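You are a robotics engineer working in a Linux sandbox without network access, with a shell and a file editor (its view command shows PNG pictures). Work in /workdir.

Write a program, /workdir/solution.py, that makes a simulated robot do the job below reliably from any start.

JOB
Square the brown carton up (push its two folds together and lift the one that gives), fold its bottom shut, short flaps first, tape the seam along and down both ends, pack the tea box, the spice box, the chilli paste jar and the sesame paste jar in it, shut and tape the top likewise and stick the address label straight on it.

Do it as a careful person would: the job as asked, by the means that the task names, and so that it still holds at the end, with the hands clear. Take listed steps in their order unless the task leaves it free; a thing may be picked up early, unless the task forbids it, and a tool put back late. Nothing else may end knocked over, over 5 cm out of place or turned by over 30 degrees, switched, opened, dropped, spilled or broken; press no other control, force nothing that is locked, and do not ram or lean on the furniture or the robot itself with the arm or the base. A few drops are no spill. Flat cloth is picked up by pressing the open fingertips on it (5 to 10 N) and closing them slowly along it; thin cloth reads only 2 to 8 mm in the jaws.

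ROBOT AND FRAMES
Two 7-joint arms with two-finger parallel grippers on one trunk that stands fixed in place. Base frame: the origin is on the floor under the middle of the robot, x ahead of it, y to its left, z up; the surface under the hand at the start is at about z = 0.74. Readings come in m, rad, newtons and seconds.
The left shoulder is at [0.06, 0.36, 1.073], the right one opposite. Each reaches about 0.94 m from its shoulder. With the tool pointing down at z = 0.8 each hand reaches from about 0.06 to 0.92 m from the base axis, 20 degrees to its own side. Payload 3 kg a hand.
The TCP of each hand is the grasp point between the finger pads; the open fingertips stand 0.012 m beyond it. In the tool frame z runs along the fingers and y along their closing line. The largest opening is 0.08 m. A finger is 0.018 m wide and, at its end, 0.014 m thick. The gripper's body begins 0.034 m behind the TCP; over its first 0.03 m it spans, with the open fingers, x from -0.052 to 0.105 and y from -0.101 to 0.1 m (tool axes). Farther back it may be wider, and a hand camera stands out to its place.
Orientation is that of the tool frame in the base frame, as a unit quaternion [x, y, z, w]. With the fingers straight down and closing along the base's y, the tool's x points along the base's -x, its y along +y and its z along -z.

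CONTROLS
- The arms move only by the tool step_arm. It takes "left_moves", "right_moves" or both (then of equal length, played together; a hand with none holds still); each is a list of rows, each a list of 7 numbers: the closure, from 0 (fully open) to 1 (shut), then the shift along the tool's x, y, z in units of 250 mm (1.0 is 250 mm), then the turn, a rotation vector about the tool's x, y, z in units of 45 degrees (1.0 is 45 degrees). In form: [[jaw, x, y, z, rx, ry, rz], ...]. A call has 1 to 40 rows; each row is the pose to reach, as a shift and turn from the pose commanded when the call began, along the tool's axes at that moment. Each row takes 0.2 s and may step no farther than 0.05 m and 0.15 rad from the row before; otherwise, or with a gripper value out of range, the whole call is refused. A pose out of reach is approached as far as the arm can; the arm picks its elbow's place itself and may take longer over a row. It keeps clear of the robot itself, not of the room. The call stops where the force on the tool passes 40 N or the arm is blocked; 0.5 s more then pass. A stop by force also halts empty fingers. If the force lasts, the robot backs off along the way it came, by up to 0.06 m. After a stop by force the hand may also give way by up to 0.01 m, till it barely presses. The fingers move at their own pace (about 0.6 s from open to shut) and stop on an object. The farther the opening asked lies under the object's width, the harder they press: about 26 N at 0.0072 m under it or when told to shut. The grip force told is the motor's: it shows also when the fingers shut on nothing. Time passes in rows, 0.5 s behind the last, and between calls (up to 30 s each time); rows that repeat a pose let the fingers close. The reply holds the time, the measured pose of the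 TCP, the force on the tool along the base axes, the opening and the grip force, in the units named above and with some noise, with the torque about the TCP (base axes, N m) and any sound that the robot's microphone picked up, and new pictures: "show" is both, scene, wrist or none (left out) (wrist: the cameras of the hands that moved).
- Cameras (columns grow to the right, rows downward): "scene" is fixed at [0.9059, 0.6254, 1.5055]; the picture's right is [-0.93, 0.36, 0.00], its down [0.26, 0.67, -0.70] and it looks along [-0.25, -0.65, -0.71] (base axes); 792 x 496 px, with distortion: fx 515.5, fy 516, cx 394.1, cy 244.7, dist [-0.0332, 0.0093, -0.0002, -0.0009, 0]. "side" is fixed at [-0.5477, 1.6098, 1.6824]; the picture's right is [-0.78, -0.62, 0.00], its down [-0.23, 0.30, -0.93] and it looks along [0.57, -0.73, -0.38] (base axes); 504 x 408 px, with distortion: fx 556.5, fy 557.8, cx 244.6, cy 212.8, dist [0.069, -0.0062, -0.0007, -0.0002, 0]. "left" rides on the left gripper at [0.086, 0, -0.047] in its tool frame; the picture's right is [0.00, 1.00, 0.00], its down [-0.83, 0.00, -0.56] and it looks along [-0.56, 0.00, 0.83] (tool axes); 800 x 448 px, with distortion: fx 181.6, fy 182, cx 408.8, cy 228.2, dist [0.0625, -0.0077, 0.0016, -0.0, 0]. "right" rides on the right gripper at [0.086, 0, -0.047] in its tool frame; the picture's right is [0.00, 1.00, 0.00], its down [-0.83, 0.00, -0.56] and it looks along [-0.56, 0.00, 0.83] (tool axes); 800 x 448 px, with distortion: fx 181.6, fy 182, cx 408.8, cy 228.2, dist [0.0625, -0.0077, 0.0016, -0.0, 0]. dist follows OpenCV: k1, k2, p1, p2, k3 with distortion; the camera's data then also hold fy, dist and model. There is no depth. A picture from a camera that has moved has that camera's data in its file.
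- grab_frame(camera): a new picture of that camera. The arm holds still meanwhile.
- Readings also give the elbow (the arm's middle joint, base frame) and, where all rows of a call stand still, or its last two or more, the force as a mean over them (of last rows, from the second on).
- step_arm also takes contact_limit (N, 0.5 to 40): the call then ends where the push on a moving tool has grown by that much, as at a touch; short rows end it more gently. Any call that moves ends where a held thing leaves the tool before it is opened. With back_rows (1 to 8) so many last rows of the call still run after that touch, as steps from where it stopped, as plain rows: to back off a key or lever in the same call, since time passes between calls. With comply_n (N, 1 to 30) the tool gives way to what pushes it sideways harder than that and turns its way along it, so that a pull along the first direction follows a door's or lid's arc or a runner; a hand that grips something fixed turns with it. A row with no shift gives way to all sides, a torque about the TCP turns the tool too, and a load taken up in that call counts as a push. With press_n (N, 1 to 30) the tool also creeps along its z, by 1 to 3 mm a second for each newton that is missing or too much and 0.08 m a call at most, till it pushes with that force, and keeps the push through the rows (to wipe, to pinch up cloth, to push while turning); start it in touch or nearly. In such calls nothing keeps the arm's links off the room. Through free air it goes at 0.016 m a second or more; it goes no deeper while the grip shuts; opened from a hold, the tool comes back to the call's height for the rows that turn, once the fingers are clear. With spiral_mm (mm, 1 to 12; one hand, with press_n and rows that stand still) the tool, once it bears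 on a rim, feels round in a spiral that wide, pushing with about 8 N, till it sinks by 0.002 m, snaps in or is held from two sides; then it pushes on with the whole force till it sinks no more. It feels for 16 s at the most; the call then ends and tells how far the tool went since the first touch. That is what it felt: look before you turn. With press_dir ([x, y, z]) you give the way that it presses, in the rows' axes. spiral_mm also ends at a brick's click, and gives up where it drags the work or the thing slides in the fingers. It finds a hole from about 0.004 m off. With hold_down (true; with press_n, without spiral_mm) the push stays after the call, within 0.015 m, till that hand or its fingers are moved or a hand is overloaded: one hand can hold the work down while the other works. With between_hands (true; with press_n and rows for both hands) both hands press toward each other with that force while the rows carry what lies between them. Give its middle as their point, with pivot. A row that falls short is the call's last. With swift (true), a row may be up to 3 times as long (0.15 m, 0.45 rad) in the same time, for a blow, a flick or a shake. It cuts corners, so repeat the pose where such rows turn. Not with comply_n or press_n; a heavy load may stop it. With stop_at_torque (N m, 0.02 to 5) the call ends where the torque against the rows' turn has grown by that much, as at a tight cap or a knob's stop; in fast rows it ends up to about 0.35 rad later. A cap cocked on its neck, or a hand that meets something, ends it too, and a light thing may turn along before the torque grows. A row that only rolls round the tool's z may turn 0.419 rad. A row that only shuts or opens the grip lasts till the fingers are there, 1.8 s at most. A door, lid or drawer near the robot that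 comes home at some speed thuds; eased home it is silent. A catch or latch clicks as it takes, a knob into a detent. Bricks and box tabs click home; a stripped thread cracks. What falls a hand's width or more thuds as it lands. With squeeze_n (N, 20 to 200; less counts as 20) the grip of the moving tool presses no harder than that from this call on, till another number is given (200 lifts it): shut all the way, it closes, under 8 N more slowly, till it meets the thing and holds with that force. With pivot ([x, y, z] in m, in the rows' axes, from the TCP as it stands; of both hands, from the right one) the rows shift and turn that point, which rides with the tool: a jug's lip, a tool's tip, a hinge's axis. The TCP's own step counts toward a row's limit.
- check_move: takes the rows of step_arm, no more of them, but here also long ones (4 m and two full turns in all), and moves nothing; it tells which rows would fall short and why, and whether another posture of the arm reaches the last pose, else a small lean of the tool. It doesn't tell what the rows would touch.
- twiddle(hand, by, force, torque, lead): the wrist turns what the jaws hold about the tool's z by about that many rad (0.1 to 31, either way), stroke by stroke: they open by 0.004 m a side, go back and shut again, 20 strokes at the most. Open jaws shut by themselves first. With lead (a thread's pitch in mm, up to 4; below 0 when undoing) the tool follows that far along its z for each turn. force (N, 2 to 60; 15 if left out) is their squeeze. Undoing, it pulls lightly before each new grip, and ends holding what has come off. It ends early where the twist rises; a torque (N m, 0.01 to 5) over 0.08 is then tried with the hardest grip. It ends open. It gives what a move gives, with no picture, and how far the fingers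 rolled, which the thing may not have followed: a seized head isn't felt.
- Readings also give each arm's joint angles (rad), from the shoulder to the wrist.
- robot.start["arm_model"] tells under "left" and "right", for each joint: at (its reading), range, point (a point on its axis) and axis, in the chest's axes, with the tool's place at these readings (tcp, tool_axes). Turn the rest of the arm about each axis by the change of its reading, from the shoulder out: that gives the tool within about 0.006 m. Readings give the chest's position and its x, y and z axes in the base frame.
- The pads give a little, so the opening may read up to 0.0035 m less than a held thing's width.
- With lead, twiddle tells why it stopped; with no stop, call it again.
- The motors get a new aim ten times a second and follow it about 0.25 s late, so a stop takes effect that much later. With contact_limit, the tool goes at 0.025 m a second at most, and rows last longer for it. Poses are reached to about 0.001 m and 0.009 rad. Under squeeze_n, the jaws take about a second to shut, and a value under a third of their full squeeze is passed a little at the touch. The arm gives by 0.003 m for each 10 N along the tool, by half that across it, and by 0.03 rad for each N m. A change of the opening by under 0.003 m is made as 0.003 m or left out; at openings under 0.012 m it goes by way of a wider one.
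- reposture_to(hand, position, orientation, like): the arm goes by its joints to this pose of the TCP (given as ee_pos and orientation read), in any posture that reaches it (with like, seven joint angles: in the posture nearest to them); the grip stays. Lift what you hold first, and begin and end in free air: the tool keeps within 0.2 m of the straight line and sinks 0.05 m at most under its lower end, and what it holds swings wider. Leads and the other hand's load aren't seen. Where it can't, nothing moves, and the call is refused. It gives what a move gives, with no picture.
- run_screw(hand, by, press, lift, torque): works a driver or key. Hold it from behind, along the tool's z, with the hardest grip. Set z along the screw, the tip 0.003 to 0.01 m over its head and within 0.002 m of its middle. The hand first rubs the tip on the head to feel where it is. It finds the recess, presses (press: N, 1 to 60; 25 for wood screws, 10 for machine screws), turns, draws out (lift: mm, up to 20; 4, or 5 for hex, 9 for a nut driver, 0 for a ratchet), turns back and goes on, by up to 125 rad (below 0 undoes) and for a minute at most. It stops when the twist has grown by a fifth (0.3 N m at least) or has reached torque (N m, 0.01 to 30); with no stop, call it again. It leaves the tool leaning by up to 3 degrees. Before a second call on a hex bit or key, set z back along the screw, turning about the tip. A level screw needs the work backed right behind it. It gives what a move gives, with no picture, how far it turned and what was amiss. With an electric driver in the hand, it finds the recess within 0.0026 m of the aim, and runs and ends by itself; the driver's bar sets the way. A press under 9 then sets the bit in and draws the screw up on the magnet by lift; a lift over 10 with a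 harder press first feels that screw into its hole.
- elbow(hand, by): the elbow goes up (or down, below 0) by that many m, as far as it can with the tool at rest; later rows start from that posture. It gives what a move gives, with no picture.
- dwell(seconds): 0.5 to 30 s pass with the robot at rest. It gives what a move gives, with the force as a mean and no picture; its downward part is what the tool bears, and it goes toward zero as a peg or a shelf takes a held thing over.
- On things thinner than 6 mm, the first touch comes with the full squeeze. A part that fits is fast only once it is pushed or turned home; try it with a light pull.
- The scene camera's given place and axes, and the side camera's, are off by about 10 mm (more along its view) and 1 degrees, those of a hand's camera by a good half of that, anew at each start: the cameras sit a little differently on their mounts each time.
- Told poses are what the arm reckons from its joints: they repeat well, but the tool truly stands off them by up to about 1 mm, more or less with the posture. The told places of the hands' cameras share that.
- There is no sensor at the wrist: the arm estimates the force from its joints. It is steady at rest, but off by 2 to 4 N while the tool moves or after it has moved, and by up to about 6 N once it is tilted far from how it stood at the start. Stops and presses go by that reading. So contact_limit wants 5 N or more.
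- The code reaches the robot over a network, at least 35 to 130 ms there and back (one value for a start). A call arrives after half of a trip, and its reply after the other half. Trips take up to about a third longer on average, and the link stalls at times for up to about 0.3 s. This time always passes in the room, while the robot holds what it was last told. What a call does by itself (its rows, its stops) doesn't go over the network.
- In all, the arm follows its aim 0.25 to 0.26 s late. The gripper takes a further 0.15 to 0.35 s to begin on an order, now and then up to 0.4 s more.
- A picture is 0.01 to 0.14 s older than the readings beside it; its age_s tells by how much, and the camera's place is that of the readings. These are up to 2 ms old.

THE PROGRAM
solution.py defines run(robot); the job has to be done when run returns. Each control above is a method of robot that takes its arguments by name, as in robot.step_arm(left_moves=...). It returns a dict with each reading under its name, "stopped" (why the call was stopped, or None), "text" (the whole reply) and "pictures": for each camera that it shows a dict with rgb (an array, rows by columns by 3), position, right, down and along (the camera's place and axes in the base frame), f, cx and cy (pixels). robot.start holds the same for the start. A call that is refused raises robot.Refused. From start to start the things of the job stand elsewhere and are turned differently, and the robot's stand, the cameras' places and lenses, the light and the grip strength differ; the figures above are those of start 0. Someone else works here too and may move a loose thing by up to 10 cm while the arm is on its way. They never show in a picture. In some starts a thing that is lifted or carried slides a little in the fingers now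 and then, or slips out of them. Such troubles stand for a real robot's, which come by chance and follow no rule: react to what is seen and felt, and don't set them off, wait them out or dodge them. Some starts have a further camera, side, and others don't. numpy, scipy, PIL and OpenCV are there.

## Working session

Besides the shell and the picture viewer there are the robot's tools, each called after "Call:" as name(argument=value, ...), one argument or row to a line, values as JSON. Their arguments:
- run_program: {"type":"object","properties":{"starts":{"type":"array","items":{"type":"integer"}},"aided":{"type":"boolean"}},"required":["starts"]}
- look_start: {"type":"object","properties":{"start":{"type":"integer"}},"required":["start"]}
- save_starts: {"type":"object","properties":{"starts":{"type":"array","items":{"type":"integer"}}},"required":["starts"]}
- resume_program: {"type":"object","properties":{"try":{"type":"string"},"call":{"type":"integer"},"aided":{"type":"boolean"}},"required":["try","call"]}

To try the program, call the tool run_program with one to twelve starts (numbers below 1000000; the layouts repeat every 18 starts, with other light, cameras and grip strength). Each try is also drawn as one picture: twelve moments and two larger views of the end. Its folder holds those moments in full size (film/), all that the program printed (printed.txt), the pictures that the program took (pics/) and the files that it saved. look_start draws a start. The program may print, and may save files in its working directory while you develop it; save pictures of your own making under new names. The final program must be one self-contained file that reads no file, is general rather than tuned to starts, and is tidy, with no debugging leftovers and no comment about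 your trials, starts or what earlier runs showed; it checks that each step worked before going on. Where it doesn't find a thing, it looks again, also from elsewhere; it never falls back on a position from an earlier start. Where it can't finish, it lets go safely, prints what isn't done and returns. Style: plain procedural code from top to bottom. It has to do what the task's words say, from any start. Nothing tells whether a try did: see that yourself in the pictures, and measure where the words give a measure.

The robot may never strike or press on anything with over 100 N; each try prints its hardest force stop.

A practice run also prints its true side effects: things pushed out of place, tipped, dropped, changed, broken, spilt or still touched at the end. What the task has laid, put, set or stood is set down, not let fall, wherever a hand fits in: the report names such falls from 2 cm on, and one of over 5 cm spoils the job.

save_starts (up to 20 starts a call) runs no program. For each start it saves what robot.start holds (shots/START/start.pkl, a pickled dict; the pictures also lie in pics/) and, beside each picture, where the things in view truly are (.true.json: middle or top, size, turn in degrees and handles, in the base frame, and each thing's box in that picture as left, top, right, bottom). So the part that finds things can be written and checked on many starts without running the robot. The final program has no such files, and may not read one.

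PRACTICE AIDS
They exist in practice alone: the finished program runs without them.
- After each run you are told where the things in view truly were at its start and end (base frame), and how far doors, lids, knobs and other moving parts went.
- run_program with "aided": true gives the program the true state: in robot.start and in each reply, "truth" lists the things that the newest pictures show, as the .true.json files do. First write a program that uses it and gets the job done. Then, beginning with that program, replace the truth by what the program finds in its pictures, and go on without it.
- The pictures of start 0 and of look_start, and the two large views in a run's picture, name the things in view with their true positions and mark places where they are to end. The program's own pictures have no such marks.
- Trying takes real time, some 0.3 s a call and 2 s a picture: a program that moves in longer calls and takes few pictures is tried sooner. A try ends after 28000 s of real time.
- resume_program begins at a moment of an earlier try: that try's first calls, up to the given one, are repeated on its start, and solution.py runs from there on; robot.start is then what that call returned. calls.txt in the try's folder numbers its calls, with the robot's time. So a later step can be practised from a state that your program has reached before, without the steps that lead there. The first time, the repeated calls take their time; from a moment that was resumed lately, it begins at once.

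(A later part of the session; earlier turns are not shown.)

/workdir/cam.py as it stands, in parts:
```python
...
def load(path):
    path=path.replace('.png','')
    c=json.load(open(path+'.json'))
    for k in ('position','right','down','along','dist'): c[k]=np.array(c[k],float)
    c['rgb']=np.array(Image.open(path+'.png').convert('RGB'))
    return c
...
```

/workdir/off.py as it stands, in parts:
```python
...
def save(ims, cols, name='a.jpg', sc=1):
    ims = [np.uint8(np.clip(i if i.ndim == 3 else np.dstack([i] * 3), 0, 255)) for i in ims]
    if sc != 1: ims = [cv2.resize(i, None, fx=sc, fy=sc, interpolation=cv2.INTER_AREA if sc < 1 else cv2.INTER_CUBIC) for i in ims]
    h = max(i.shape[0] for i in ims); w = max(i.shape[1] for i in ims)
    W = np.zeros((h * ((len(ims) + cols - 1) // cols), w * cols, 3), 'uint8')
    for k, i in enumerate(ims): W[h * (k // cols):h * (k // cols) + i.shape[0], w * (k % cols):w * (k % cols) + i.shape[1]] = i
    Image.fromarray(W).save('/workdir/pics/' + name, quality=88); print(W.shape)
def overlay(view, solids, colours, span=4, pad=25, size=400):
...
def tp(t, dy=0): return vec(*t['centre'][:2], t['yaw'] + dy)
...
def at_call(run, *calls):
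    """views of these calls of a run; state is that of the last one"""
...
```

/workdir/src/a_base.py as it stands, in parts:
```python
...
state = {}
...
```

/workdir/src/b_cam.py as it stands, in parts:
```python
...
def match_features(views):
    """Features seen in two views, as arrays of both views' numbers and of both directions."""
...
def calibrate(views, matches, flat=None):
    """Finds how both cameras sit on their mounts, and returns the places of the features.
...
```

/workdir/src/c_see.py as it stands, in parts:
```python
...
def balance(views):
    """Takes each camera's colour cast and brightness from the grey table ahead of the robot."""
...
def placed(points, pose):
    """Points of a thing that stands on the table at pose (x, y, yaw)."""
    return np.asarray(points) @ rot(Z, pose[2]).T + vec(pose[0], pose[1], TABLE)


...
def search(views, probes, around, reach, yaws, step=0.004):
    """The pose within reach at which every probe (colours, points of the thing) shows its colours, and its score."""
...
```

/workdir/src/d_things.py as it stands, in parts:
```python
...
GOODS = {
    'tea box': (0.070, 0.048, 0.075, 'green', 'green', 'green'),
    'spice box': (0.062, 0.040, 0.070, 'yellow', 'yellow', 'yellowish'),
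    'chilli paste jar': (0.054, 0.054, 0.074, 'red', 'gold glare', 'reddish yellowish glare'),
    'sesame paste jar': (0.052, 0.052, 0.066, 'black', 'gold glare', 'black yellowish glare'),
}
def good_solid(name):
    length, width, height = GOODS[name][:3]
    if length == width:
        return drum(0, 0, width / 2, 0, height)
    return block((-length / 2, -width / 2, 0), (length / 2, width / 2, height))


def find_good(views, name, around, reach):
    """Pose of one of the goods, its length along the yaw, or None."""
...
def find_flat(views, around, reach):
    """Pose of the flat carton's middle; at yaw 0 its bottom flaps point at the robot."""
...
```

```bash
cd /workdir && cat src/g_tape.py; cat b.py dev/devtail.py x1.py lg.sh sm.sh off.py
```

```text
# ---------------------------------------------------------------- taping

# The roller's middle on the gun, and its distance from the carton's middle on an end wall and from the top on the seam.
ROLLER, ON_WALL, ON_SEAM = vec(0.1415, -0.051, 0.029), 0.1205, 0.0115


def gun_grasp(pose):
    """The hand leans back so that the handle's end rests under the camera and the gun cannot swivel."""
    return placed((-0.042, -0.017, 0.029), pose), down(pose[2]) @ rot(Y, -15), 1


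def holds_gun():
    return aim('right')[2] == 1 and 0.017 < opening('right') < 0.04


def look_at_gun():
    """Finds the gun from right above. The hand goes there slowly, as the gun may lie by a wall."""
    for _ in range(4):
        around = state['places']['tape gun']
        above = within_reach('right', (placed((-0.075, -0.017, 0.17), around), down(around[2]), 0))
        move(right=route('right', shifted(above, Y * 0.03)))
        move(right=above, speed=0.05)
        pose = find_gun(look(right=above), around, 0.13)
        if pose is None:
            seek('right', 'tape gun', lambda views, place: find_gun(views, place, 0.3))
            continue
        state['places']['tape gun'] = pose
        if np.linalg.norm((pose - around)[:2]) < 0.03:
            return pose
    raise RuntimeError('the tape gun is not to be seen')


def pick_gun():
    """Takes the gun by its handle. Its place and axes in the hand are kept as state['held']."""
    position, axes, _ = gun_grasp((0, 0, 0))
    state['held'] = axes.T @ (Z * TABLE - position), axes.T
    for _ in range(4):
        pose = look_at_gun()
        grasp = gun_grasp(pose)
        move(right=shifted(grasp, Z * 0.05, 0.4))
        if not try_move(right=shifted(grasp, 0, 0.4), speed=0.05):
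            try_move(right=grasp, hold=4, squeeze_n=200)
            if abs(opening('right') - 0.022) < 0.005:
                state.setdefault('gun home', pose)
                if not try_move(right=shifted(grasp, Z * 0.15), speed=0.08) and holds_gun():
                    return
        move(right=[(None, None, 0.3)] * 4 + [shifted(grasp, Z * 0.15, 0.3)])
    raise RuntimeError('the tape gun could not be taken')


def roller_at(x, z, pitch, wedge=0):
    """The right hand's pose that brings the roller to that point over the seam, the gun pointing down by pitch.

    The hand is turned on by wedge about its fingers.
    """
    offset, turn = state['held']
    axes = rot(Z, state['carton']['pose'][2]) @ rot(Y, pitch) @ rot(X, 90) @ turn.T
    return on_carton(x, 0, z) - axes @ (offset + turn @ ROLLER), axes @ rot(Z, wedge), 1


def inspect_gun():
    """Holds the gun over the carton and sees with the left camera how it sits in the right hand."""
    move(left=(on_carton(0.02, 0.2, 0.26), leaning('left', 0, 40), 0),
         right=[at_height(aim('right'), on_carton(0, 0, 0.2)[2]), shifted(roller_at(0.05, 0.1, 80), -Y * 0.15), roller_at(0.06, 0.09, 85)])
    views = look(left=aim('left'))
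    views += look(left=(on_carton(-0.11, 0.11, 0.26), rot(Z, -25) @ rot(Y, -40) @ down(), 0))
    position, axes = measured('right')
    offset, turn = state['held']

    def held(values):
        return vec(values[0], 0, values[1]) + rot(Y, values[2]) @ offset, rot(Y, values[2]) @ turn

    def shape(values):
        return [position + (held(values)[0] + part @ held(values)[1].T) @ axes.T for part in GUN]

    values, share = fit(views, shape, 'reddish yellowish', np.zeros(3), (0.005, 0.005, 5), (14, 8, 4, 3))
    print('gun in hand', np.round(values * [1000, 1000, 1], 1), round(share, 2))
    state['held'] = held(values)
    if share < 0.4:
        raise RuntimeError('the tape gun does not sit right in the hand')


def return_gun():
    """Lays the gun back where it was taken, and takes it up anew if it ends elsewhere."""
    home = state['gun home']
    for _ in range(3):
        offset, turn = state['held']
        axes = rot(Z, home[2]) @ turn.T
        pose = placed(Z * 0, home) - axes @ offset, axes, 1
        if not (try_move(right=[shifted(pose, vec(0, 0.03, 0.16)), shifted(pose, Z * 0.1), shifted(pose, Z * 0.05)])
                or try_move(right=shifted(pose, Z * 0.012), speed=0.06)):
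            try_move(right=shifted(pose, Z * 0.001), speed=0.02, contact_limit=12)
        state['places']['tape gun'] = home + (aim('right')[0] - pose[0]) * [1, 1, 0]
        move(right=[(None, None, 0.4)] * 4 + [shifted(aim('right'), Z * 0.05, 0.4)], speed=0.08)
        miss = look_at_gun() - home
        if np.linalg.norm(miss[:2]) < 0.03 and abs(wrap(miss[2])) < 15:
            move(right=at_height(aim('right'), on_carton(0, 0, 0.12)[2]))
            del state['gun home']
            return
        pick_gun()
    raise RuntimeError('the tape gun could not be laid back')


def press_wall(end, z, pitch):
    """Turns the hand till it presses the roller on an end wall with about 5 N, and returns the angle turned.

    The fingers give way to it, and hold the more the farther the handle has wedged them apart.
    """
    move(right=roller_at(end * (ON_WALL + 0.003), z, pitch), speed=0.03, hold=1)
    wedged = opening('right') + max(0.0009, 0.3 / state['reply']['right_finger_force'] - 0.0083)
    wedge = 1
    while opening('right') < wedged - 0.0004:
        wedge += (wedged - opening('right')) / 0.00037
        if wedge > 33:
            raise RuntimeError('the roller does not bear on the carton')
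        move(right=roller_at(end * ON_WALL, z, pitch, end * wedge), speed=0.02, turn=0.15, hold=1)
    return end * wedge


def press_seam(x, pitch):
    """Feels for the carton's top with the roller, which tells how far the gun has slid along its handle."""
    if not try_move(right=roller_at(x, 0.003, pitch), speed=0.008, contact_limit=6) or not holds_gun():
        raise RuntimeError('the roller does not meet the seam')
    slid = aim('right')[0][2] - roller_at(x, ON_SEAM, pitch)[0][2]
    print('slid', round(1000 * slid, 1))
    offset, turn = state['held']
    state['held'] = offset + turn @ X * slid, turn


def roll_tape():
    """Rolls the tape up the far end, along the seam and down the near end, while the left hand holds the carton."""
    yaw, pressed = state['carton']['pose'][2], ON_SEAM - 0.003
    on_seam = fingertips_on(on_carton(-0.07, 0, -0.006), Z, rot(Z, yaw) @ rot(Y, -3) @ down(), 0.35)
    move(left=shifted(on_seam, Z * 0.08), right=roller_at(0.135, 0.04, 90))
    move(left=shifted(on_seam, Z * 0.012), right=roller_at(0.13, -0.055, 95), speed=0.06)
    move(left=on_seam, speed=0.02)
    wedge = press_wall(1, -0.055, 95)
    move(right=[roller_at(ON_WALL, -0.007, 95, wedge + 2), roller_at(ON_WALL + 0.001, -0.007, 95),
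                roller_at(ON_WALL, 0.014, 95), roller_at(0.102, 0.023, 95)], speed=0.03, turn=0.3)
    press_seam(0.102, 95)
    move(left=on_seam, speed=0.02)
    move(right=[roller_at(x, pressed, 95) for x in (0.102, 0.102, 0.035)], speed=0.03)
    beside = fingertips_on(on_carton(0, 0.055, -0.007), Z, leaning('left', yaw, 50), 0)
    move(left=[shifted(on_seam, Z * 0.07), shifted(on_seam, vec(0, 0.16, 0.07)), shifted(beside, vec(0, 0.05, 0.07)), shifted(beside, Z * 0.03)])
    move(left=beside, speed=0.03)
    move(right=roller_at(-0.1025, pressed, 70), speed=0.04)
    move(right=[roller_at(-0.1025 - 0.02 * cos(angle), 0.018 * sin(angle) - 0.0057, 31 + angle * 0.43) for angle in range(80, -1, -10)], speed=0.1)
    wedge = press_wall(-1, -0.018, 28) - 2
    move(right=roller_at(-ON_WALL, -0.055, 28, wedge), speed=0.03)
    for pitches in (range(36, 52, 5), (55,), (59,), (64,), (70,)):
        move(right=[roller_at(-ON_WALL, -0.055, pitch, wedge) for pitch in pitches], speed=0.08, hold=1)
        if 'snap' in state['reply']['text']:
            break
    move(right=[roller_at(-ON_WALL - 0.004, -0.055, 52), roller_at(-0.14, -0.055, 52), roller_at(-0.14, 0.06, 50)], speed=0.12)
    move(left=[shifted(beside, Z * 0.03), shifted(beside, vec(0, 0.08, 0.12))])
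    move(right=shifted(roller_at(0, 0.1, 40), -Y * 0.15))


def tape_is_whole():
    """Looks at both ends and tells whether the tape, which is more orange than the card, shows all the way."""
    yaw = state['carton']['pose'][2]
    contrasts = []
    for hand, end, axes in (('left', 1, rot(Y, -15) @ down(-180)), ('right', -1, down())):
        move_both(lambda each: (on_carton(-0.02, 0.24 * SIDE[each], 0.13), leaning(each, 0, 12), 0))
        view, = look(**{hand: (on_carton(0.14 * end, 0, 0.09), rot(Z, yaw) @ axes, 0)})
        line = [(0.108, z) for z in np.linspace(-0.044, -0.014, 5)] + [(x, 0) for x in np.linspace(0.096, 0, 10)]
        points = np.array([[on_carton(end * x, y, z) for y in (-0.009, 0.009, -0.05, 0.05)] for x, z in line])
        rgb = sample(view, cv2.GaussianBlur(view['rgb'], (0, 0), 1), points) + 3
        warmth = np.log(rgb[..., 0] / rgb[..., 2])
        contrasts += list(warmth[:, :2].min(1) - warmth[:, 2:].mean(1))
    print('tape', ' '.join('%d' % (10 * max(0, c)) for c in contrasts))
    return min(contrasts) > 0.18


def tape_seam():
    push_carton('taping')
    pick_gun()
    inspect_gun()
    roll_tape()
    return_gun()
    check_flaps(HANDS, 88, 20)
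    if not tape_is_whole():
        raise RuntimeError('the tape has gaps')
    look_at_carton()


# ---------------------------------------------------------------- the label

# From the label's middle to the right hand's grasp point, and from the seam to the label's middle on the carton.
LABEL_GRIP, LABEL_ASIDE = vec(-0.059, 0.018, 0), 0.032


def holding_label(along, point, yaw, slope, jaw=1):
    """The right hand's pose that brings a spot on the unbent label's middle line to that point.

    The hand reaches in a little from the left, as the gun may lie before the feeder.
    """
    frame = rot(Z, yaw) @ rot(Y, slope)
    return point + frame @ (LABEL_GRIP - X * along), frame @ rot(Z, -25) @ rot(Y, -90) @ down(90), jaw


def pick_label():
    """Pinches the label's overhanging end and peels it off the feeder."""
    for _ in range(3):
        around = state['places']['label']
        pose = find_label(look(right=(placed((-0.06, 0, 0.17), around), down(around[2]) @ rot(Y, -25), 0)), around, 0.03)
        if pose is not None:
            break
        seek('right', 'label', lambda views, place: find_label(views, place, 0.2))
    else:
        raise RuntimeError('the label is not to be seen on its feeder')
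    state['places']['label'] = pose

    def pinch(inset, rise, jaw):
        return holding_label(-0.046, placed((inset - 0.057, 0, 0.075 + rise), pose), pose[2], 40, jaw)

    move(right=pinch(-0.014, 0.1, 0.6))
    move(right=[pinch(-0.014, -0.002, 0.6), pinch(0.013, -0.002, 0.6)], speed=0.05)
    move(right=[pinch(0.013, 0.007, 0.85)] * 5 + [pinch(0.015, 0.015, 1)], hold=5, squeeze_n=200)
    move(right=pinch(0.021, 0.08, 1), speed=0.05)
    move(right=pinch(0, 0.2, 1))


def bent_label(pose):
    """The strips of the label that lies with its far end on the carton and curves up to the fingers."""
    slopes = np.clip(np.degrees((np.arange(0.5, 6) * 0.019 - 0.035) / 0.064), 0, 56)
    line = np.cumsum([vec(0.057, 0, 0.1054)] + [vec(-cos(slope), 0, sin(slope)) * 0.019 for slope in slopes], 0)
    return [placed([point + Y * y for point in pair for y in (-0.038, 0.038)], pose) for pair in zip(line, line[1:])]


def lay_label():
    """Lays the label's free end on the carton, and lifts and lays it anew till the left camera sees it lie straight."""
    yaw = state['carton']['pose'][2]
    goal, shift = vec(*on_carton(0, LABEL_ASIDE, 0)[:2], yaw), np.zeros(3)

    def hold(chord, rise=0):
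        pose, slope = goal + shift, 62 - chord / 4
        length = 0.116 * (1 - np.radians(slope - chord) ** 2 / 4)
        return holding_label(LABEL_GRIP[0], placed((0.057 - length * cos(chord), 0, 0.1054 + rise + length * sin(chord)), pose), pose[2], slope)

    move(left=(on_carton(0.1, 0.2, 0.17), down(yaw - 160), 0), right=hold(55, 0.04))
    for attempt in range(3):
        move(right=[hold(55, 0.012)] + [hold(chord) for chord in range(55, 24, -5)], speed=0.04)
        views = look(left=(on_carton(0.09, LABEL_ASIDE, 0.09), down(yaw - 180) @ rot(Y, -10), 0))
        seen, share = best_of([fit(views, bent_label, 'grey', goal + vec(0, 0.001, 1) * turn, (0.01, 0.01, 10), (12, 8, 4, 3))
                               for turn in (0, -12, 12)])
        miss = seen - goal
        print('label lies', np.round(miss * [1000, 1000, 1], 1), round(share, 2))
        if share < 0.35:
            raise RuntimeError('the label is not in the fingers')
        if attempt == 2 or abs(miss[1]) < 0.005 and abs(miss[2]) < 2.5:
            return
        move(right=[hold(chord) for chord in range(30, 56, 5)] + [hold(55, 0.02)], speed=0.04)
        shift -= miss * [0, 1, 1]


def rub_label():
    """Holds the label's far end down, lets go of the near end and rubs all of it on with the back of a fingertip."""
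    yaw = state['carton']['pose'][2]

    def touch(x, y, z, lean):
        return fingertips_on(on_carton(x, LABEL_ASIDE + y, z), Z, rot(Z, yaw) @ lean @ down(-180))

    away, aside = rot(Y, 20), rot(X, -30)
    move(left=[touch(0.06, 0, 0.07, away)] * 4 + [touch(0.038, 0, 0.025, away)], speed=0.1)
    move(left=touch(0.038, 0, -0.002, away), speed=0.03, hold=2)
    move(right=shifted(aim('right'), 0, 0.85), hold=3)
    move(right=shifted(aim('right'), rot(Z, yaw) @ vec(-0.04, 0, 0.01)), speed=0.02)
    move(right=shifted(aim('right'), vec(-0.03, -0.25, 0.12)))
    move(left=[touch(0.038, 0, 0.015, away), touch(0.046, -0.012, 0.01, aside)], speed=0.05)
    for y in (-0.012, -0.038, 0.014):
        move(left=[touch(x, y, z, aside) for x, z in ((0.046, 0.006), (0.046, -0.0025), (-0.05, -0.0025), (-0.05, 0.006))], speed=0.04)
    lift_hands()


def stick_label():
    pick_label()
    lay_label()
    rub_label()
    yaw = look_at_carton()['pose'][2]
    goal = vec(*on_carton(0, LABEL_ASIDE, 0)[:2], yaw)
    views = look(left=(on_carton(0, 0, 0.1), down(yaw - 90), 0), right=shifted(aim('right'), -Y * 0.1))
    seen, share = fit(views, lambda pose: [placed(LABEL + Z * 0.1054, pose)], 'grey', goal, (0.01, 0.01, 10), (16, 8, 4, 3))
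    print('label stuck', np.round((seen - goal) * [1000, 1000, 1], 1), round(share, 2))
    if share < 0.7 or abs(seen[2] - yaw) > 5:
        raise RuntimeError('the label does not lie flat and straight')


# ---------------------------------------------------------------- the job

def clear_hands():
    """Puts down what the hands hold, opens them and takes them up and aside."""
    if aim('left')[2] == 1 and opening('left') > 0.03:
        try_move(left=at_height(aim('left'), TABLE + 0.05), contact_limit=7)
    try_move(left=[(None, None, min(aim('left')[2], jaw_for(opening('left') + 0.009)))] * 3 + [at_height(aim('left'), 1.06)[:2]], speed=0.12)
    if holds_gun():
        try_move(right=shifted(aim('right'), Z * 0.1), speed=0.08)
        try_move(left=shifted(aim('left'), Y * 0.1), right=shifted(roller_at(0, 0.14, 60), -Y * 0.15), speed=0.1)
        return_gun()
    try_move(right=[(None, None, min(aim('right')[2], 0.8))] * 3 + [at_height(aim('right'), 1.06)[:2]], speed=0.12)
    for hand in HANDS:
        reposture(hand, (vec(0.55, 0.36 * SIDE[hand], 1.1), leaning(hand, 0, 12), 0))


STEPS = [
    ('find the things', survey),
    ('stand the goods aside', clear_goods),
    ('bring the carton to the working place', slide_flat),
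    ('square the carton up', square_up),
    ('stand the carton bottom up', stand_up),
    ("fold the bottom's short flaps", fold_short_flaps),
    ('turn the carton lengthwise', lambda: turn_carton('taping')),
    ("fold the bottom's long flaps", fold_long_flaps),
    ('tape the bottom', tape_seam),
    ('turn the carton over', turn_over),
    ('turn the carton crosswise', lambda: turn_carton('crosswise')),
    ("spread the top's short flaps", spread_flaps),
    ('turn the carton lengthwise', lambda: turn_carton('taping')),
    ("spread the top's long flaps", spread_flaps),
    ('pack the goods', pack_goods),
    ("fold the top's short flaps", lambda: gather_flaps(('far', 'near'), 106)),
    ("raise the top's long flaps", lambda: gather_flaps(HANDS, 2)),
    ("fold the top's long flaps", fold_long_flaps),
    ('tape the top', tape_seam),
    ('stick the label on', stick_label),
]


def attempt(step, robot):
    """Runs a step and returns what went wrong, or None."""
    try:
        step()
    except (RuntimeError, robot.Refused) as trouble:
        return str(trouble) or 'a move was refused'
    return None


def run(robot):
    begin(robot)
    for index, (name, step) in enumerate(STEPS):
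        trouble = attempt(step, robot)
        for _ in range(2):
            if trouble:
                print(f'Trying again to {name}: {trouble}.')
                trouble = attempt(clear_hands, robot) or 'carton' in state and attempt(lambda: look_at_carton(HANDS), robot) or attempt(step, robot)
        if trouble:
            print(f'Could not {name}: {trouble}. Not done:', '; '.join(name for name, _ in STEPS[index:]) + '.')
            break
    else:
        print('The carton is packed, taped and labelled.')
    attempt(clear_hands, robot)
"""b.py FIRST LAST [run dir] [scene=1,2] [x=extra.py]: builds the development solution"""
import sys, glob, pickle, base64, py_compile
a = [x for x in sys.argv[1:] if '=' not in x]; o = dict(x.split('=') for x in sys.argv[1:] if '=' in x)
saved = ''
if len(a) > 2:
    m = pickle.load(open(f'/workdir/runs/{a[2]}/marks.pkl', 'rb'))[int(o.get('mark', a[0]))]; saved = base64.b64encode(m).decode(); print('resume at call', pickle.loads(m)['calls'])
s = ''.join(open(f).read() for f in sorted(glob.glob('/workdir/src/*.py')))
if 'x' in o: s += '\n' + open(o['x']).read()
s += f"\nFIRST, LAST, SAVED, SCENE = {a[0]}, {a[1]}, '{saved}', [{o.get('scene', '')}]\n" + open('/workdir/dev/devtail.py').read()
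open('/workdir/solution.py', 'w').write(s); py_compile.compile('/workdir/solution.py', doraise=True)


# ======== development harness
import pickle, traceback, io, contextlib, base64
np.set_printoptions(precision=3, suppress=True, linewidth=200)
DEV = {'n': 0, 'T': {}, 'R': {}}
def mm(v): return ','.join('%.0f' % (1000 * x) for x in v)
def truth_line(r):
    T = {t['name']: t for t in r.get('truth') or []}
    DEV['T'].update(T); out = []
    if 'brown carton' in T: t = T['brown carton']; out.append(f"C{mm(t['centre'])} y{t['yaw']:.0f} t{t['tilt']}")
    if 'address label' in T and DEV.get('label'): t = T['address label']; return ' '.join(out) + f" L{mm(t['centre'])} y{t['yaw']} t{t['tilt']} z{mm(t['foot_top_z'])}"
    if 'brown carton inside' in T: out.append('I' + mm(T['brown carton inside']['top']))
    a = {''.join(w[0] for w in n.split()[2:]): t['now'] for n, t in T.items() if 'now' in t}
    w = a.get('lw', a.get('rw', 180 - a.get('bw', np.nan)))
    return ' '.join(out) + ' w%.0f' % w + ''.join(f' {e}:' + '/'.join('%.0f' % a[k + e + 'f'] if k + e + 'f' in a else '.' for k in 'fblr') for e in 'bt') if a else ' '.join(out)
class Spy:
    def __init__(self, robot): self.robot = robot; self.start = robot.start; self.Refused = robot.Refused
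    def __getattr__(self, name):
        def call(**kw):
            if DEV.get('scene') and name == 'step_arm' and 'show' not in kw: kw['show'] = 'scene'
            r = getattr(self.robot, name)(**kw); DEV['n'] += 1
            if r.get('pictures'): DEV['R'][DEV['n']] = ({**r, 'pictures': {c: {k: v for k, v in p.items() if k != 'rgb'} for c, p in r['pictures'].items()}}, pickle.dumps({k: v for k, v in state.items() if k not in ('robot', 'reply', 'views')}))
            hs = [h for h in HANDS if h + '_moves' in kw or kw.get('hand') == h or np.linalg.norm(r[h + '_wrist_force']) > 7]
            extra = [l for l in r['text'].split('\n') if l and not l.startswith(('t:', 'left_', 'right_', 'chest', 'left joints', 'right joints', 'stops so'))]
            def one(h):
                e = vec(*r[h + '_ee_pos']) - aim(h)[0]
                return f"{h[0]}:{mm(r[h + '_ee_pos'])}" + (f" e{mm(e)}" if abs(e).max() > .0015 else '') + f" F{mm(vec(*r[h + '_wrist_force']) / 1000)} w{r[h + '_width'] * 1000:.0f}" + (' q' + ','.join('%.1f' % q for q in r[h + '_joint angles']) + ' el' + mm(r[h + '_elbow']) if abs(r[h + '_elbow'][1]) > .6 or abs(r[h + '_joint angles'][4]) > 2.4 or abs(r[h + '_joint angles'][6] + .785) > 2.6 or r[h + '_joint angles'][5] < 0 else '')
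            if not DEV.get('label') and 'held' in state and .018 < r['right_width'] < .035 and 'right' in hs:
                p, R = vec(*r['right_ee_pos']), Rotation.from_quat(r['right_orientation']).as_matrix()
                extra.append('rol' + mm((p + R @ (state['held'][0] + state['held'][1] @ ROLLER) - on_carton(0, 0, 0)) @ rot(Z, state['carton']['pose'][2])) + ' T%.2f a%.1f' % (r['right_torque'][1], Rotation.from_matrix(R @ aim('right')[1].T).as_rotvec(degrees=True)[1]))
            print(f"[{DEV['n']}]", '' if name == 'step_arm' else name, *map(one, hs), DEV.pop('s', ''), '!!' + '; '.join(extra)[:150] if extra else '', '|' + truth_line(r) if kw.get('show') and r.get('truth') else '')
            return r
        return call
real_interpolate = interpolate
def interpolate(*a):
    rows = real_interpolate(*a)
    DEV['s'] = ' '.join(f"S{h[0]}{1000 * s:.0f}" for h in rows if (s := max(stretch(h, *r[:2]) for r in rows[h])) > .703)
    return rows
def spy_on(fname, key=None):
    f = globals()[fname]
    def g(views, *a):
        res = f(views, *a); c = state.get('carton')
        if fname == 'find_carton': txt = f"{res is not None} {mm(c['pose'][:2])} y{c['pose'][2]:.1f} sk{c.get('skew', 0):.1f} " + '/'.join('%.0f' % c['flaps'][k] for k in FLAPS)
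        else: txt = 'None' if res is None else mm(res[:2]) + ' ' + ' '.join('%.1f' % x for x in res[2:])
        t = DEV['T'].get(key or a[0])
        print('  *', fname[5:], a[0] if not key else '', txt, '(' + ' '.join('%.0f' % (100 * x) for x in state.get('note', ())) + ')', f"true {mm(t.get('centre', t.get('top')))} y{t['yaw']:.0f} t{t.get('tilt', '')}" if t else '', truth_line(state['reply']).split(' w')[-1] if fname in ('find_carton', 'find_tube') else '')
        return res
    globals()[fname] = g
for _f, _k in (('find_good', None), ('find_flat', 'brown carton'), ('find_tube', 'brown carton'), ('find_carton', 'brown carton inside'), ('find_gun', 'red tape gun'), ('find_label', 'address label')): spy_on(_f, _k)
real_run, real_begin = run, begin
def run(robot):
    buf = io.StringIO(); marks = {}
    def mark(i): marks.setdefault(i, pickle.dumps({**{k: v for k, v in state.items() if k not in ('robot', 'reply', 'views')}, 'calls': DEV['n']}))
    def dev_begin(robot):
        real_begin(robot)
        if SAVED:
            s = pickle.loads(base64.b64decode(SAVED)); DEV['n'] = s.pop('calls'); state.update(s)
    def wrapped(i, name, step):
        def go():
            mark(i); print(f"=== {i} {name} t={state['reply']['t']}"); DEV['scene'] = i in SCENE; DEV['label'] = 'label' in name
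            try: step()
            except Exception:
                print('failed', ' < '.join(f'{f.name}:{f.lineno}' for f in traceback.extract_tb(__import__('sys').exc_info()[2])[::-1][:4]), traceback.format_exc().strip().split('\n')[-1][:100]); raise
            mark(i + 1)
        return go
    globals()['begin'] = dev_begin
    STEPS[:] = [(name, wrapped(i, name, step)) for i, (name, step) in enumerate(STEPS)][FIRST:LAST + 1]
    with contextlib.redirect_stdout(buf):
        try: real_run(Spy(robot))
        except Exception: print('crashed', traceback.format_exc().strip().split('\n')[-1])
    open('log.txt', 'w').write(buf.getvalue()); pickle.dump(marks, open('marks.pkl', 'wb')); pickle.dump(DEV['R'], open('replies.pkl', 'wb'))
def attempt(step, robot):
    step()
#!/bin/bash
# lg.sh RUN [from [to]] : brief log, or the full log of these steps
f=$(ls -d /workdir/runs/$1* | sort -V | tail -1)/log.txt
if [ -z "$2" ]; then grep -E '^===|!!|^  \*|^[a-z]' $f | grep -v 'heard: rip' | sed 's/  */ /g' | cut -c1-200; else awk -v a=$2 -v b=${3:-$2} '/^=== [0-9]/{s=$2} s>=a&&s<=b' $f | sed 's/  */ /g' | cut -c1-230; fi
#!/bin/bash
# sm.sh RUN : troubles of every start of a run
for d in $(ls -d /workdir/runs/$1* | sort -V); do echo "## $(basename $d)"; awk '/^=== /{s=$2} /stopped|thud|leant|out of reach|left the|crack|^[a-zA-Z]|None|False| S[lr]7/{ if ($0 !~ /changed by as much|^Trying/) print s": "$0}' $d/log.txt | sed 's/  */ /g; s/ |C.*//; s/ q-\?[0-9][^ ]* el[^ ]*//g; s/Not done.*//; /tape [0-9]/s/ \([0-9]\)[0-9]*/\1/g' | cut -c1-${2:-170} | head -${3:-14}; done
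import glob, json, pickle, time, sys, os
from PIL import Image
for f in sorted(glob.glob('/workdir/src/[a-g]_*.py')): exec(compile(open(f).read(), f, 'exec'))
np.set_printoptions(precision=4, suppress=True, linewidth=200)
def pic(path):
    c = json.load(open(path.replace('.png', '.json'))); c['rgb'] = np.array(Image.open(path).convert('RGB')); return c
def survey_views(s):
    d = f'/workdir/runs/026_start{s}'
    out = pickle.load(open(d + '/o.pkl', 'rb'))
    state['mount'] = {h: np.zeros(6) for h in HANDS}
    views = []; T = {}
    for f, (tr, poses) in zip(sorted(glob.glob(d + '/pics/*_left.png')), out):
        r = {'pictures': {h: pic(f.replace('left', h)) for h in HANDS}}
        for h in HANDS: r.update({h + '_ee_pos': poses[h][0], h + '_orientation': Rotation.from_matrix(poses[h][1]).as_quat(), h + '_width': .08})
        state['reply'] = r; views += take_views(HANDS)
        T.update({t['name']: t for t in tr})
    return views, T
STARTS = [18, 19, 20, 21, 25, 27, 28, 30, 31, 32, 33, 35]
def save(ims, cols, name='a.jpg', sc=1):
    ims = [np.uint8(np.clip(i if i.ndim == 3 else np.dstack([i] * 3), 0, 255)) for i in ims]
    if sc != 1: ims = [cv2.resize(i, None, fx=sc, fy=sc, interpolation=cv2.INTER_AREA if sc < 1 else cv2.INTER_CUBIC) for i in ims]
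    h = max(i.shape[0] for i in ims); w = max(i.shape[1] for i in ims)
    W = np.zeros((h * ((len(ims) + cols - 1) // cols), w * cols, 3), 'uint8')
    for k, i in enumerate(ims): W[h * (k // cols):h * (k // cols) + i.shape[0], w * (k % cols):w * (k % cols) + i.shape[1]] = i
    Image.fromarray(W).save('/workdir/pics/' + name, quality=88); print(W.shape)
def overlay(view, solids, colours, span=4, pad=25, size=400):
    e, n = find_outline(view, solids, colours, span)
    p = project(view, np.vstack(solids)); lo = np.clip(p.min(0) - pad, 0, [790, 440]).astype(int); hi = np.clip(p.max(0) + pad, lo + 8, [800, 448]).astype(int)
    k = size / max(hi - lo)
    im = cv2.resize(np.uint8(255 * (view['rgb'][lo[1]:hi[1], lo[0]:hi[0]] / 255) ** .75 * (.6 + .4 * view['clear'][lo[1]:hi[1], lo[0]:hi[0], None])), None, fx=k, fy=k, interpolation=cv2.INTER_CUBIC)
    f = lambda q: np.int32((q - lo + .5) * k)
    for s in solids: cv2.polylines(im, [cv2.convexHull(f(project(view, s)))], True, (0, 255, 255), 1)
    for q in e[:, 5:]: cv2.circle(im, tuple(map(int, f(q))), 2, (255, 0, 255), -1)
    return im
def ready(s):
    views, T = survey_views(s); state['mount'] = pickle.load(open('/workdir/mounts.pkl', 'rb'))[s]; views = views[2:]
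    for v in views: update_view(v)
    balance(views)
    from truth import truth
    return views, {**truth(s % 18), **T}
def tp(t, dy=0): return vec(*t['centre'][:2], t['yaw'] + dy)
def abv(v, p):
    c = sample(v, v['rgb'], np.array([[p]]))[0, 0]; i = c / state['grey'][v['hand']] + .04
    return '%d,%d,%d=%.2f %.2f %.1f' % (*c, np.log(i[0] / i[1]), np.log(i[1] / i[2]), i.max())
def at_call(run, *calls):
    """views of these calls of a run; state is that of the last one"""
    d = sorted(glob.glob(f'/workdir/runs/{run}*'))[-1]; R = pickle.load(open(d + '/replies.pkl', 'rb')); views = []
    for n in calls:
        r, s = R[n]; state.update(pickle.loads(s)); hands = [h for h in HANDS if h in r['pictures']]
        for h in hands:
            k = [m for m in sorted(R) if h in R[m][0]['pictures']]; fs = sorted(glob.glob(f'{d}/pics/*_{h}.png'), key=lambda f: int(os.path.basename(f).split('_')[0]))[-len(k):]
            r['pictures'][h]['rgb'] = np.array(Image.open(fs[k.index(n)]).convert('RGB'))
        state['reply'] = r; views += take_views(hands)
    return views
def true(name): return next((t for t in state['reply'].get('truth', []) if t['name'] == name), None)
```

```bash
cd /workdir && cat > t1.py <<'EOF'
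exec(open('off.py').read())
views = at_call('049_start26', 2,3,4,5,6)
m = match_features(views); calibrate(views, m); balance(views); calibrate(views, m, find_flat(views, (0.62,-0.05), .35))
print(state['grey'])
T={}
R = pickle.load(open('runs/049_start26/replies.pkl','rb'))
for n in R: T.update({t['name']:t for t in R[n][0].get('truth',[])})
t=T['sesame paste jar']; print(t)
name='sesame paste jar'
print(find_good(views,name,(0.65,0.1),.45), state['note'])
length, width, height, body, top, outline = GOODS[name]
solid = good_solid(name)
probes = [(top, solid[1::2] * [0.75, 0.75, 1]), (body, solid[1::2] * [0.7, 0.7, 0.15])]
print(search(views, probes, (0.65,0.1), .45, [0], 0.003))
print(search(views, probes, t['centre'], .02, [0], 0.003))
print(find_good(views,name,t['centre'],.02), state['note'])
save([overlay(v,[placed(solid,tp(t))],outline,size=280) for v in views],5)
EOF
python3 t1.py; ./lg.sh 049_start29 14 17
```

```text
{'left': array([88.    , 92.    , 98.1333]), 'right': array([86.7748, 86.    , 88.7742])}
{'name': 'sesame paste jar', 'centre': [0.616, 0.181, 0.773], 'size': [0.052, 0.052, 0.066], 'yaw': 35.0, 'tilt': 0, 'foot_top_z': [0.74, 0.806]}
None (np.float32(0.53092515), np.float64(0.3))
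(array([ 0.212, -0.35 ,  0.   ]), np.float32(0.53092515))
(array([0.616, 0.181, 0.   ]), np.float32(0.484683))
[ 0.6156  0.1815 -1.6153] (np.float32(0.484683), np.float64(0.7619047619047619))
(560, 1400, 3)
=== 14 pack the goods t=411.8
[161] l:615,638,942 F-1,1,-1 w72 
[162] l:616,638,864 F-1,-1,-1 w80 |C631,-45,792 y177 t90 I635,32,748 w87 b:90/././90 t:-53/-53/-53/-53
 * good chilli paste jar 613,639 -6.8 (43 78) true 614,638,777 y16 t0 
[163] l:612,640,850 F0,-0,-2 w72 
[164] l:612,640,804 F1,0,-2 w72 
[165] l:612,639,804 F1,0,-2 w53 
[166] l:612,639,903 F-2,1,-4 w53 
[167] l:671,-5,981 F-2,0,-4 w53 
[168] l:671,-6,826 F-2,1,-3 w53 
[169] l:672,-6,815 e-0,1,4 F-2,2,-1 w53 !!stopped in row 3 (left hand): the force on the tool changed by as much as was asked; the commanded pose now lies on the row's line, as far along as th 
[170] l:672,-6,914 F-1,0,-1 w62 
[171] l:612,182,1042 F1,-0,0 w80 r:612,-120,1042 F-1,-0,-1 w80 |C631,-45,792 y177 t90 I635,31,748 w87 b:90/90/./. t:-53/-53/-54/-53
 * carton True 631,31 y-2.6 sk-1.1 -54/-54/-53/-52 (96 0) true 635,31,748 y177 t 87 b:90/90/./. t:-53/-53/-54/-53
[172] l:614,744,943 F-1,0,-1 w70 
[173] l:614,744,865 F-1,0,-1 w80 |C631,-45,792 y177 t90 I635,31,748 w87 b:90/././90 t:-53/-53/-54/-53
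 * good sesame paste jar None (12 67) true 631,795,773 y112 t0 
[174] l:574,715,1080 F-0,1,-1 w80 |C631,-45,792 y177 t90 I635,31,748 w87 b:90/././90 t:-53/-53/-54/-53
 * good sesame paste jar 632,794 -2.0 (50 91) true 631,795,773 y112 t0 
[175] l:632,794,981 F-2,-0,-0 w70 
[176] l:633,794,864 F-2,1,-2 w80 |C631,-45,792 y177 t90 I635,31,748 w87 b:90/././90 t:-53/-53/-54/-53
 * good sesame paste jar 630,795 4.1 (57 67) true 631,795,773 y112 t0 
[177] l:631,795,850 F-1,-1,-0 w70 
[178] l:630,795,804 F-1,1,0 w70 
[179] l:631,795,804 F-1,0,-1 w49 
[180] l:630,795,903 F-0,1,-4 w49 
[181] l:588,-3,982 F-0,1,-3 w49 
[182] l:588,-2,827 F-0,1,-0 w49 
[183] l:586,-3,812 e-2,-0,2 F-2,-1,2 w49 
[184] l:587,-2,912 F-1,-1,-2 w58 
[185] l:611,182,1043 F1,-0,1 w80 r:611,-118,1043 F-2,2,-2 w80 |C631,-45,792 y177 t90 I635,31,748 w87 b:90/90/./. t:-53/-53/-54/-53
 * carton True 631,31 y-2.6 sk-1.0 -54/-54/-54/-52 (97 -0) true 635,31,748 y177 t 87 b:90/90/./. t:-53/-53/-54/-53
[186] l:718,743,945 e3,-1,2 F-1,2,-1 w66 
[187] l:717,744,866 e2,0,1 F0,1,0 w80 |C631,-45,792 y177 t90 I635,31,748 w87 b:90/././90 t:-53/-53/-54/-53
 * good tea box 716,744 89.7 (81 79) true 717,744,777 y90 t0 
[188] l:716,744,850 F-1,1,-1 w66 
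[189] l:716,744,803 F-1,-0,-2 w66 
[190] l:716,744,803 F-2,0,-2 w47 
[191] l:715,744,902 F0,0,-4 w47 
[192] l:589,66,982 e-3,-0,1 F-1,1,-2 w47 
[193] l:590,66,826 F-0,0,1 w47 
[194] l:590,66,813 e-2,0,2 F-2,-0,6 w47 
[195] l:589,66,911 e-2,1,0 F0,-0,-2 w56 
[196] l:609,182,1043 e-2,1,0 F1,-2,-2 w80 r:611,-119,1042 F2,1,-1 w80 |C631,-45,792 y177 t90 I635,31,748 w87 b:90/90/./. t:-53/-53/-54/-53
 * carton True 631,32 y-2.8 sk-1.5 -53/-54/-54/-53 (93 -0) true 635,31,748 y177 t 87 b:90/90/./. t:-53/-53/-54/-53
[197] l:715,639,942 F0,0,-1 w60 
[198] l:714,639,864 F-1,1,-2 w80 |C631,-45,792 y177 t90 I635,31,748 w87 b:90/././90 t:-53/-53/-54/-53
 * good spice box None (63 15) true 715,639,775 y90 t0 
[199] l:668,618,1080 F-1,-0,-3 w80 |C631,-45,792 y177 t90 I635,31,748 w87 b:90/././90 t:-53/-53/-54/-53
 * good spice box None (30 0) true 715,639,775 y90 t0 
[200] l:605,592,1081 F-0,0,-0 w80 |C631,-45,792 y177 t90 I635,31,748 w87 b:90/././90 t:-53/-53/-54/-53
 * good spice box None (30 0) true 715,639,775 y90 t0 
[201] l:605,591,1080 F1,1,-2 w80 |C631,-45,792 y177 t90 I635,31,748 w87 b:90/././90 t:-53/-53/-54/-53
 * good spice box 715,640 89.3 (39 86) true 715,639,775 y90 t0 
[202] l:715,640,980 F-0,-0,-0 w60 
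[203] l:714,640,864 F-0,-1,-2 w80 |C631,-45,792 y177 t90 I635,31,748 w87 b:90/././90 t:-53/-53/-54/-53
 * good spice box None (63 19) true 715,639,775 y90 t0 
[204] l:669,621,1080 F-1,0,-1 w80 |C631,-45,792 y177 t90 I635,31,748 w87 b:90/././90 t:-53/-53/-54/-53
 * good spice box None (30 0) true 715,639,775 y90 t0 
[205] l:604,593,1080 F-1,-0,-2 w80 |C631,-45,792 y177 t90 I635,31,748 w87 b:90/././90 t:-53/-53/-54/-53
 * good spice box None (30 0) true 715,639,775 y90 t0 
[206] l:605,592,1080 F-1,1,-2 w80 |C631,-45,792 y177 t90 I635,31,748 w87 b:90/././90 t:-53/-53/-54/-53
 * good spice box 715,640 89.2 (37 89) true 715,639,775 y90 t0 
[207] l:715,640,980 F-2,-0,-1 w60 
[208] l:715,640,865 F-1,1,-1 w80 |C631,-45,792 y177 t90 I635,31,748 w87 b:90/././90 t:-53/-53/-54/-53
 * good spice box None (63 17) true 715,639,775 y90 t0 
[209] l:669,619,1080 F-0,0,-2 w80 |C631,-45,792 y177 t90 I635,31,748 w87 b:90/././90 t:-53/-53/-54/-53
 * good spice box None (30 0) true 715,639,775 y90 t0 
[210] l:604,593,1080 F0,1,-2 w80 |C631,-45,792 y177 t90 I635,31,748 w87 b:90/././90 t:-53/-53/-54/-53
 * good spice box None (30 0) true 715,639,775 y90 t0 
[211] l:605,592,1080 F-1,-0,-2 w80 |C631,-45,792 y177 t90 I635,31,748 w87 b:90/././90 t:-53/-53/-54/-53
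 * good spice box 715,639 89.1 (37 89) true 715,639,775 y90 t0 
[212] l:714,641,980 F0,-1,-2 w59 
[213] l:714,641,865 e-0,2,0 F1,1,-2 w80 |C631,-45,792 y177 t90 I635,31,748 w87 b:90/././90 t:-53/-53/-54/-53
 * good spice box None (62 17) true 715,639,775 y90 t0 
[214] l:669,620,1080 F-1,-0,-0 w80 |C631,-45,792 y177 t90 I635,31,748 w87 b:90/././90 t:-53/-53/-54/-53
 * good spice box None (30 0) true 715,639,775 y90 t0 
[215] l:605,592,1081 F-1,2,-1 w80 |C631,-45,792 y177 t90 I635,31,748 w87 b:90/././90 t:-53/-53/-54/-53
 * good spice box None (30 0) true 715,639,775 y90 t0 
[216] l:604,592,1080 F-1,-0,-2 w80 |C631,-45,792 y177 t90 I635,31,748 w87 b:90/././90 t:-53/-53/-54/-53
 * good spice box 715,640 89.3 (38 91) true 715,639,775 y90 t0 
[217] l:715,640,981 F-0,1,-0 w58 
[218] l:715,640,864 F0,-1,-2 w80 |C631,-45,792 y177 t90 I635,31,748 w87 b:90/././90 t:-53/-53/-54/-53
 * good spice box None (63 18) true 715,639,775 y90 t0 
[219] l:669,620,1081 F-0,0,-2 w80 |C631,-45,792 y177 t90 I635,31,748 w87 b:90/././90 t:-53/-53/-54/-53
 * good spice box None (30 0) true 715,639,775 y90 t0 
[220] l:604,592,1080 F-0,0,-1 w80 |C631,-45,792 y177 t90 I635,31,748 w87 b:90/././90 t:-53/-53/-54/-53
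 * good spice box None (30 0) true 715,639,775 y90 t0 
[221] l:605,592,1080 F0,-1,-3 w80 |C631,-45,792 y177 t90 I635,31,748 w87 b:90/././90 t:-53/-53/-54/-53
 * good spice box 715,639 89.4 (37 86) true 715,639,775 y90 t0 
[222] l:715,640,981 F-1,1,-3 w60 
[223] l:715,640,865 F-1,1,-1 w80 |C631,-45,792 y177 t90 I635,31,748 w87 b:90/././90 t:-53/-53/-54/-53
 * good spice box None (62 18) true 715,639,775 y90 t0 
[224] l:669,621,1080 F1,0,-2 w80 |C631,-45,792 y177 t90 I635,31,748 w87 b:90/././90 t:-53/-53/-54/-53
 * good spice box None (30 0) true 715,639,775 y90 t0 
[225] l:605,593,1080 F1,-2,-2 w80 |C631,-45,792 y177 t90 I635,31,748 w87 b:90/././90 t:-53/-53/-54/-53
 * good spice box None (30 0) true 715,639,775 y90 t0 
[226] l:604,592,1080 F-1,-1,-1 w80 |C631,-45,792 y177 t90 I635,31,748 w87 b:90/././90 t:-53/-53/-54/-53
 * good spice box 714,639 89.2 (38 89) true 715,639,775 y90 t0 
failed pick_good:796 < pack_goods:1128 < go:1537 RuntimeError: the spice box does not stay in the fingers
Trying again to pack the goods: the spice box does not stay in the fingers.
[227] l:604,592,1060 F-0,-1,-1 w80 
[228] r:611,-120,1060 F1,0,-2 w80 
[229] reposture_to l:550,360,1100 e-54,-232,40 F-0,-1,-1 w80 
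[230] reposture_to r:550,-360,1101 e-62,-241,41 F1,4,1 w80 
[231] l:611,182,1042 F2,1,-1 w80 r:611,-118,1042 F2,2,-1 w80 |C631,-45,792 y177 t90 I635,31,748 w87 b:90/90/./. t:-53/-53/-54/-53
 * carton True 632,31 y-2.7 sk-1.2 -54/-54/-53/-53 (95 -0) true 635,31,748 y177 t 87 b:90/90/./. t:-53/-53/-54/-53
=== 14 pack the goods t=584.1
[232] l:716,639,944 F-1,-1,-1 w60 
[233] l:715,639,866 F-1,1,-0 w80 |C631,-45,792 y177 t90 I635,31,748 w87 b:90/././90 t:-53/-53/-54/-53
 * good spice box 714,627 89.9 (65 41) true 715,639,775 y90 t0 
[234] l:714,628,851 F-1,0,-2 w60 
[235] l:715,628,804 F0,1,-1 w60 
[236] l:715,627,804 F1,1,1 w39 
[237] l:714,627,903 F-0,2,-2 w39 
[238] l:674,62,980 F-0,1,-2 w39 
[239] l:674,62,825 F0,-1,-1 w39 
[240] l:675,62,812 F1,-0,4 w39 
[241] l:673,63,910 F0,-0,-3 w48 
[242] l:612,181,1042 F-0,1,-2 w80 r:612,-119,1043 F2,0,-2 w80 |C645,-17,792 y-179 t90 I644,59,748 w87 b:./90/./90 t:-53/-53/-54/-53
 * carton True 640,59 y1.9 sk-1.1 -53/-54/-53/-51 (96 0) true 644,59,748 y-179 t 87 b:./90/./90 t:-53/-53/-54/-53
=== 15 fold the top's short flaps t=610.2
[243] l:823,64,966 F0,2,-3 w10 r:449,51,965 F-0,2,0 w0 
[244] l:704,59,855 e-2,-2,10 F-11,2,18 w0 r:571,55,847 F4,2,-1 w0 
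[245] l:731,61,910 F-1,-0,-1 w0 r:547,54,907 F2,1,-2 w0 
[246] l:731,61,956 F-2,-1,-2 w0 r:547,55,955 F0,1,-0 w0 
[247] l:620,209,1043 F3,2,-0 w80 r:620,-93,1042 F-0,2,-0 w80 |C621,-17,792 y-179 t90 I620,59,748 w87 b:90/90/./. t:-53/-53/41/52
 * carton True 616,60 y0.7 sk-2.2 -54/-54/57/59 (97 0) true 620,59,748 y-179 t 87 b:90/90/./. t:-53/-53/41/52
=== 16 raise the top's long flaps t=627.6
[248] l:615,222,965 F0,-0,-0 w55 r:618,-101,966 F0,2,0 w0 
[249] l:616,151,915 e0,2,-0 F1,5,-2 w0 r:617,-29,916 F2,-4,-2 w0 
[250] l:615,178,904 F1,-1,0 w0 r:618,-57,906 F1,0,-1 w0 
[251] l:615,178,954 F1,1,-1 w0 r:618,-57,956 F1,1,-3 w0 
[252] l:596,210,1043 F1,-0,-2 w80 r:596,-90,1042 F-0,2,-1 w80 |C621,-16,792 y-179 t90 I620,60,748 w87 b:90/90/./. t:-17/-17/41/52
 * carton True 616,61 y1.1 sk-2.1 -17/-17/56/59 (95 0) true 620,60,748 y-179 t 87 b:90/90/./. t:-17/-17/41/52
=== 17 fold the top's long flaps t=642.0
[253] l:616,93,951 e2,-1,-0 F-1,-1,-0 w80 r:620,-82,956 F2,2,-2 w80 
[254] l:615,93,854 e1,-1,3 F-6,1,7 w78 r:618,-70,918 F2,3,0 w80 
[255] r:618,13,921 e1,-7,65 F1,-1,7 w80 !!stopped in row 13 (right hand): the force on the tool passed its limit at 48 N (the readings are from after the stop); the commanded pose is now the m 
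failed move:129 < fold_long_flaps:1089 < go:1537 RuntimeError: stopped in row 13 (right hand): the force on the tool passed its limit at 48 N (the re
Trying again to fold the top's long flaps: stopped in row 13 (right hand): the force on the tool passed its limit at 48 N (the readings are from after the stop); the commanded pose is now the measured one.
[256] l:616,95,1062 e2,1,2 F-0,-1,-1 w80 
[257] r:617,13,1056 e-1,0,-4 F1,2,-2 w80 
[258] reposture_to l:550,360,1100 e-64,265,40 F0,1,-0 w80 
[259] reposture_to r:550,-360,1100 e-68,-372,40 F2,1,-2 w80 
[260] l:596,210,1042 F1,0,0 w80 r:596,-89,1043 F2,2,-2 w80 |C638,-1,792 y-178 t90 I635,76,748 w92 b:90/90/./. t:4/-17/41/91
 * carton True 638,76 y2.5 sk2.8 -17/4/56/59 (96 -0) true 635,76,748 y-178 t 92 b:90/90/./. t:4/-17/41/91
=== 17 fold the top's long flaps t=663.0
[261] l:637,109,952 F2,-0,-1 w80 r:642,-25,970 F1,3,-2 w80 
[262] l:636,109,854 e-1,-1,2 F-3,1,3 w80 r:642,-30,931 F2,2,-2 w80 
[263] r:647,24,923 e8,-10,67 F-0,0,6 w80 !!stopped in row 12 (right hand): the force on the tool passed its limit at 48 N (the readings are from after the stop); the commanded pose is now the m 
failed move:129 < fold_long_flaps:1089 < go:1537 RuntimeError: stopped in row 12 (right hand): the force on the tool passed its limit at 48 N (the re
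Trying again to fold the top's long flaps: stopped in row 12 (right hand): the force on the tool passed its limit at 48 N (the readings are from after the stop); the commanded pose is now the measured one.
[264] l:638,110,1061 F1,1,-2 w80 
[265] r:647,25,1058 e0,1,-2 F1,2,-1 w80 
[266] reposture_to l:551,359,1100 e-87,249,40 F1,0,-1 w80 
[267] reposture_to r:550,-361,1100 e-97,-386,40 F0,2,-0 w80 
[268] l:618,226,1043 F1,0,-2 w80 r:618,-75,1042 F2,2,-0 w80 |C657,18,792 y180 t90 I657,94,748 w92 b:90/90/./. t:4/-17/41/90
 * carton True 660,94 y0.4 sk2.7 -18/4/56/58 (94 0) true 657,94,748 y180 t 92 b:90/90/./. t:4/-17/41/90
=== 17 fold the top's long flaps t=684.6
[269] l:660,127,951 F0,1,-2 w80 r:660,-8,971 F1,2,-2 w80 
[270] l:659,127,854 e-2,-0,3 F-5,1,7 w79 r:660,-11,930 F1,2,-2 w80 
[271] r:667,38,924 e8,-15,68 F-1,2,7 w80 !!stopped in row 11 (right hand): the force on the tool passed its limit at 49 N (the readings are from after the stop); the commanded pose is now the m 
failed move:129 < fold_long_flaps:1089 < go:1537 RuntimeError: stopped in row 11 (right hand): the force on the tool passed its limit at 49 N (the re
Could not fold the top's long flaps: stopped in row 11 (right hand): the force on the tool passed its limit at 49 N (the readings are from after the stop); the commanded pose is now the measured one. Not done: fold the top's long 
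[272] l:662,128,1062 e1,1,2 F1,-1,-2 w80 r:667,38,924 F-0,1,7 w80 
[273] r:668,39,1057 e1,1,-3 F1,0,0 w80 
[274] reposture_to l:550,360,1100 e-111,233,40 F0,-2,0 w80 
[275] reposture_to r:550,-360,1100 e-117,-398,40 F1,4,-2 w80 
```

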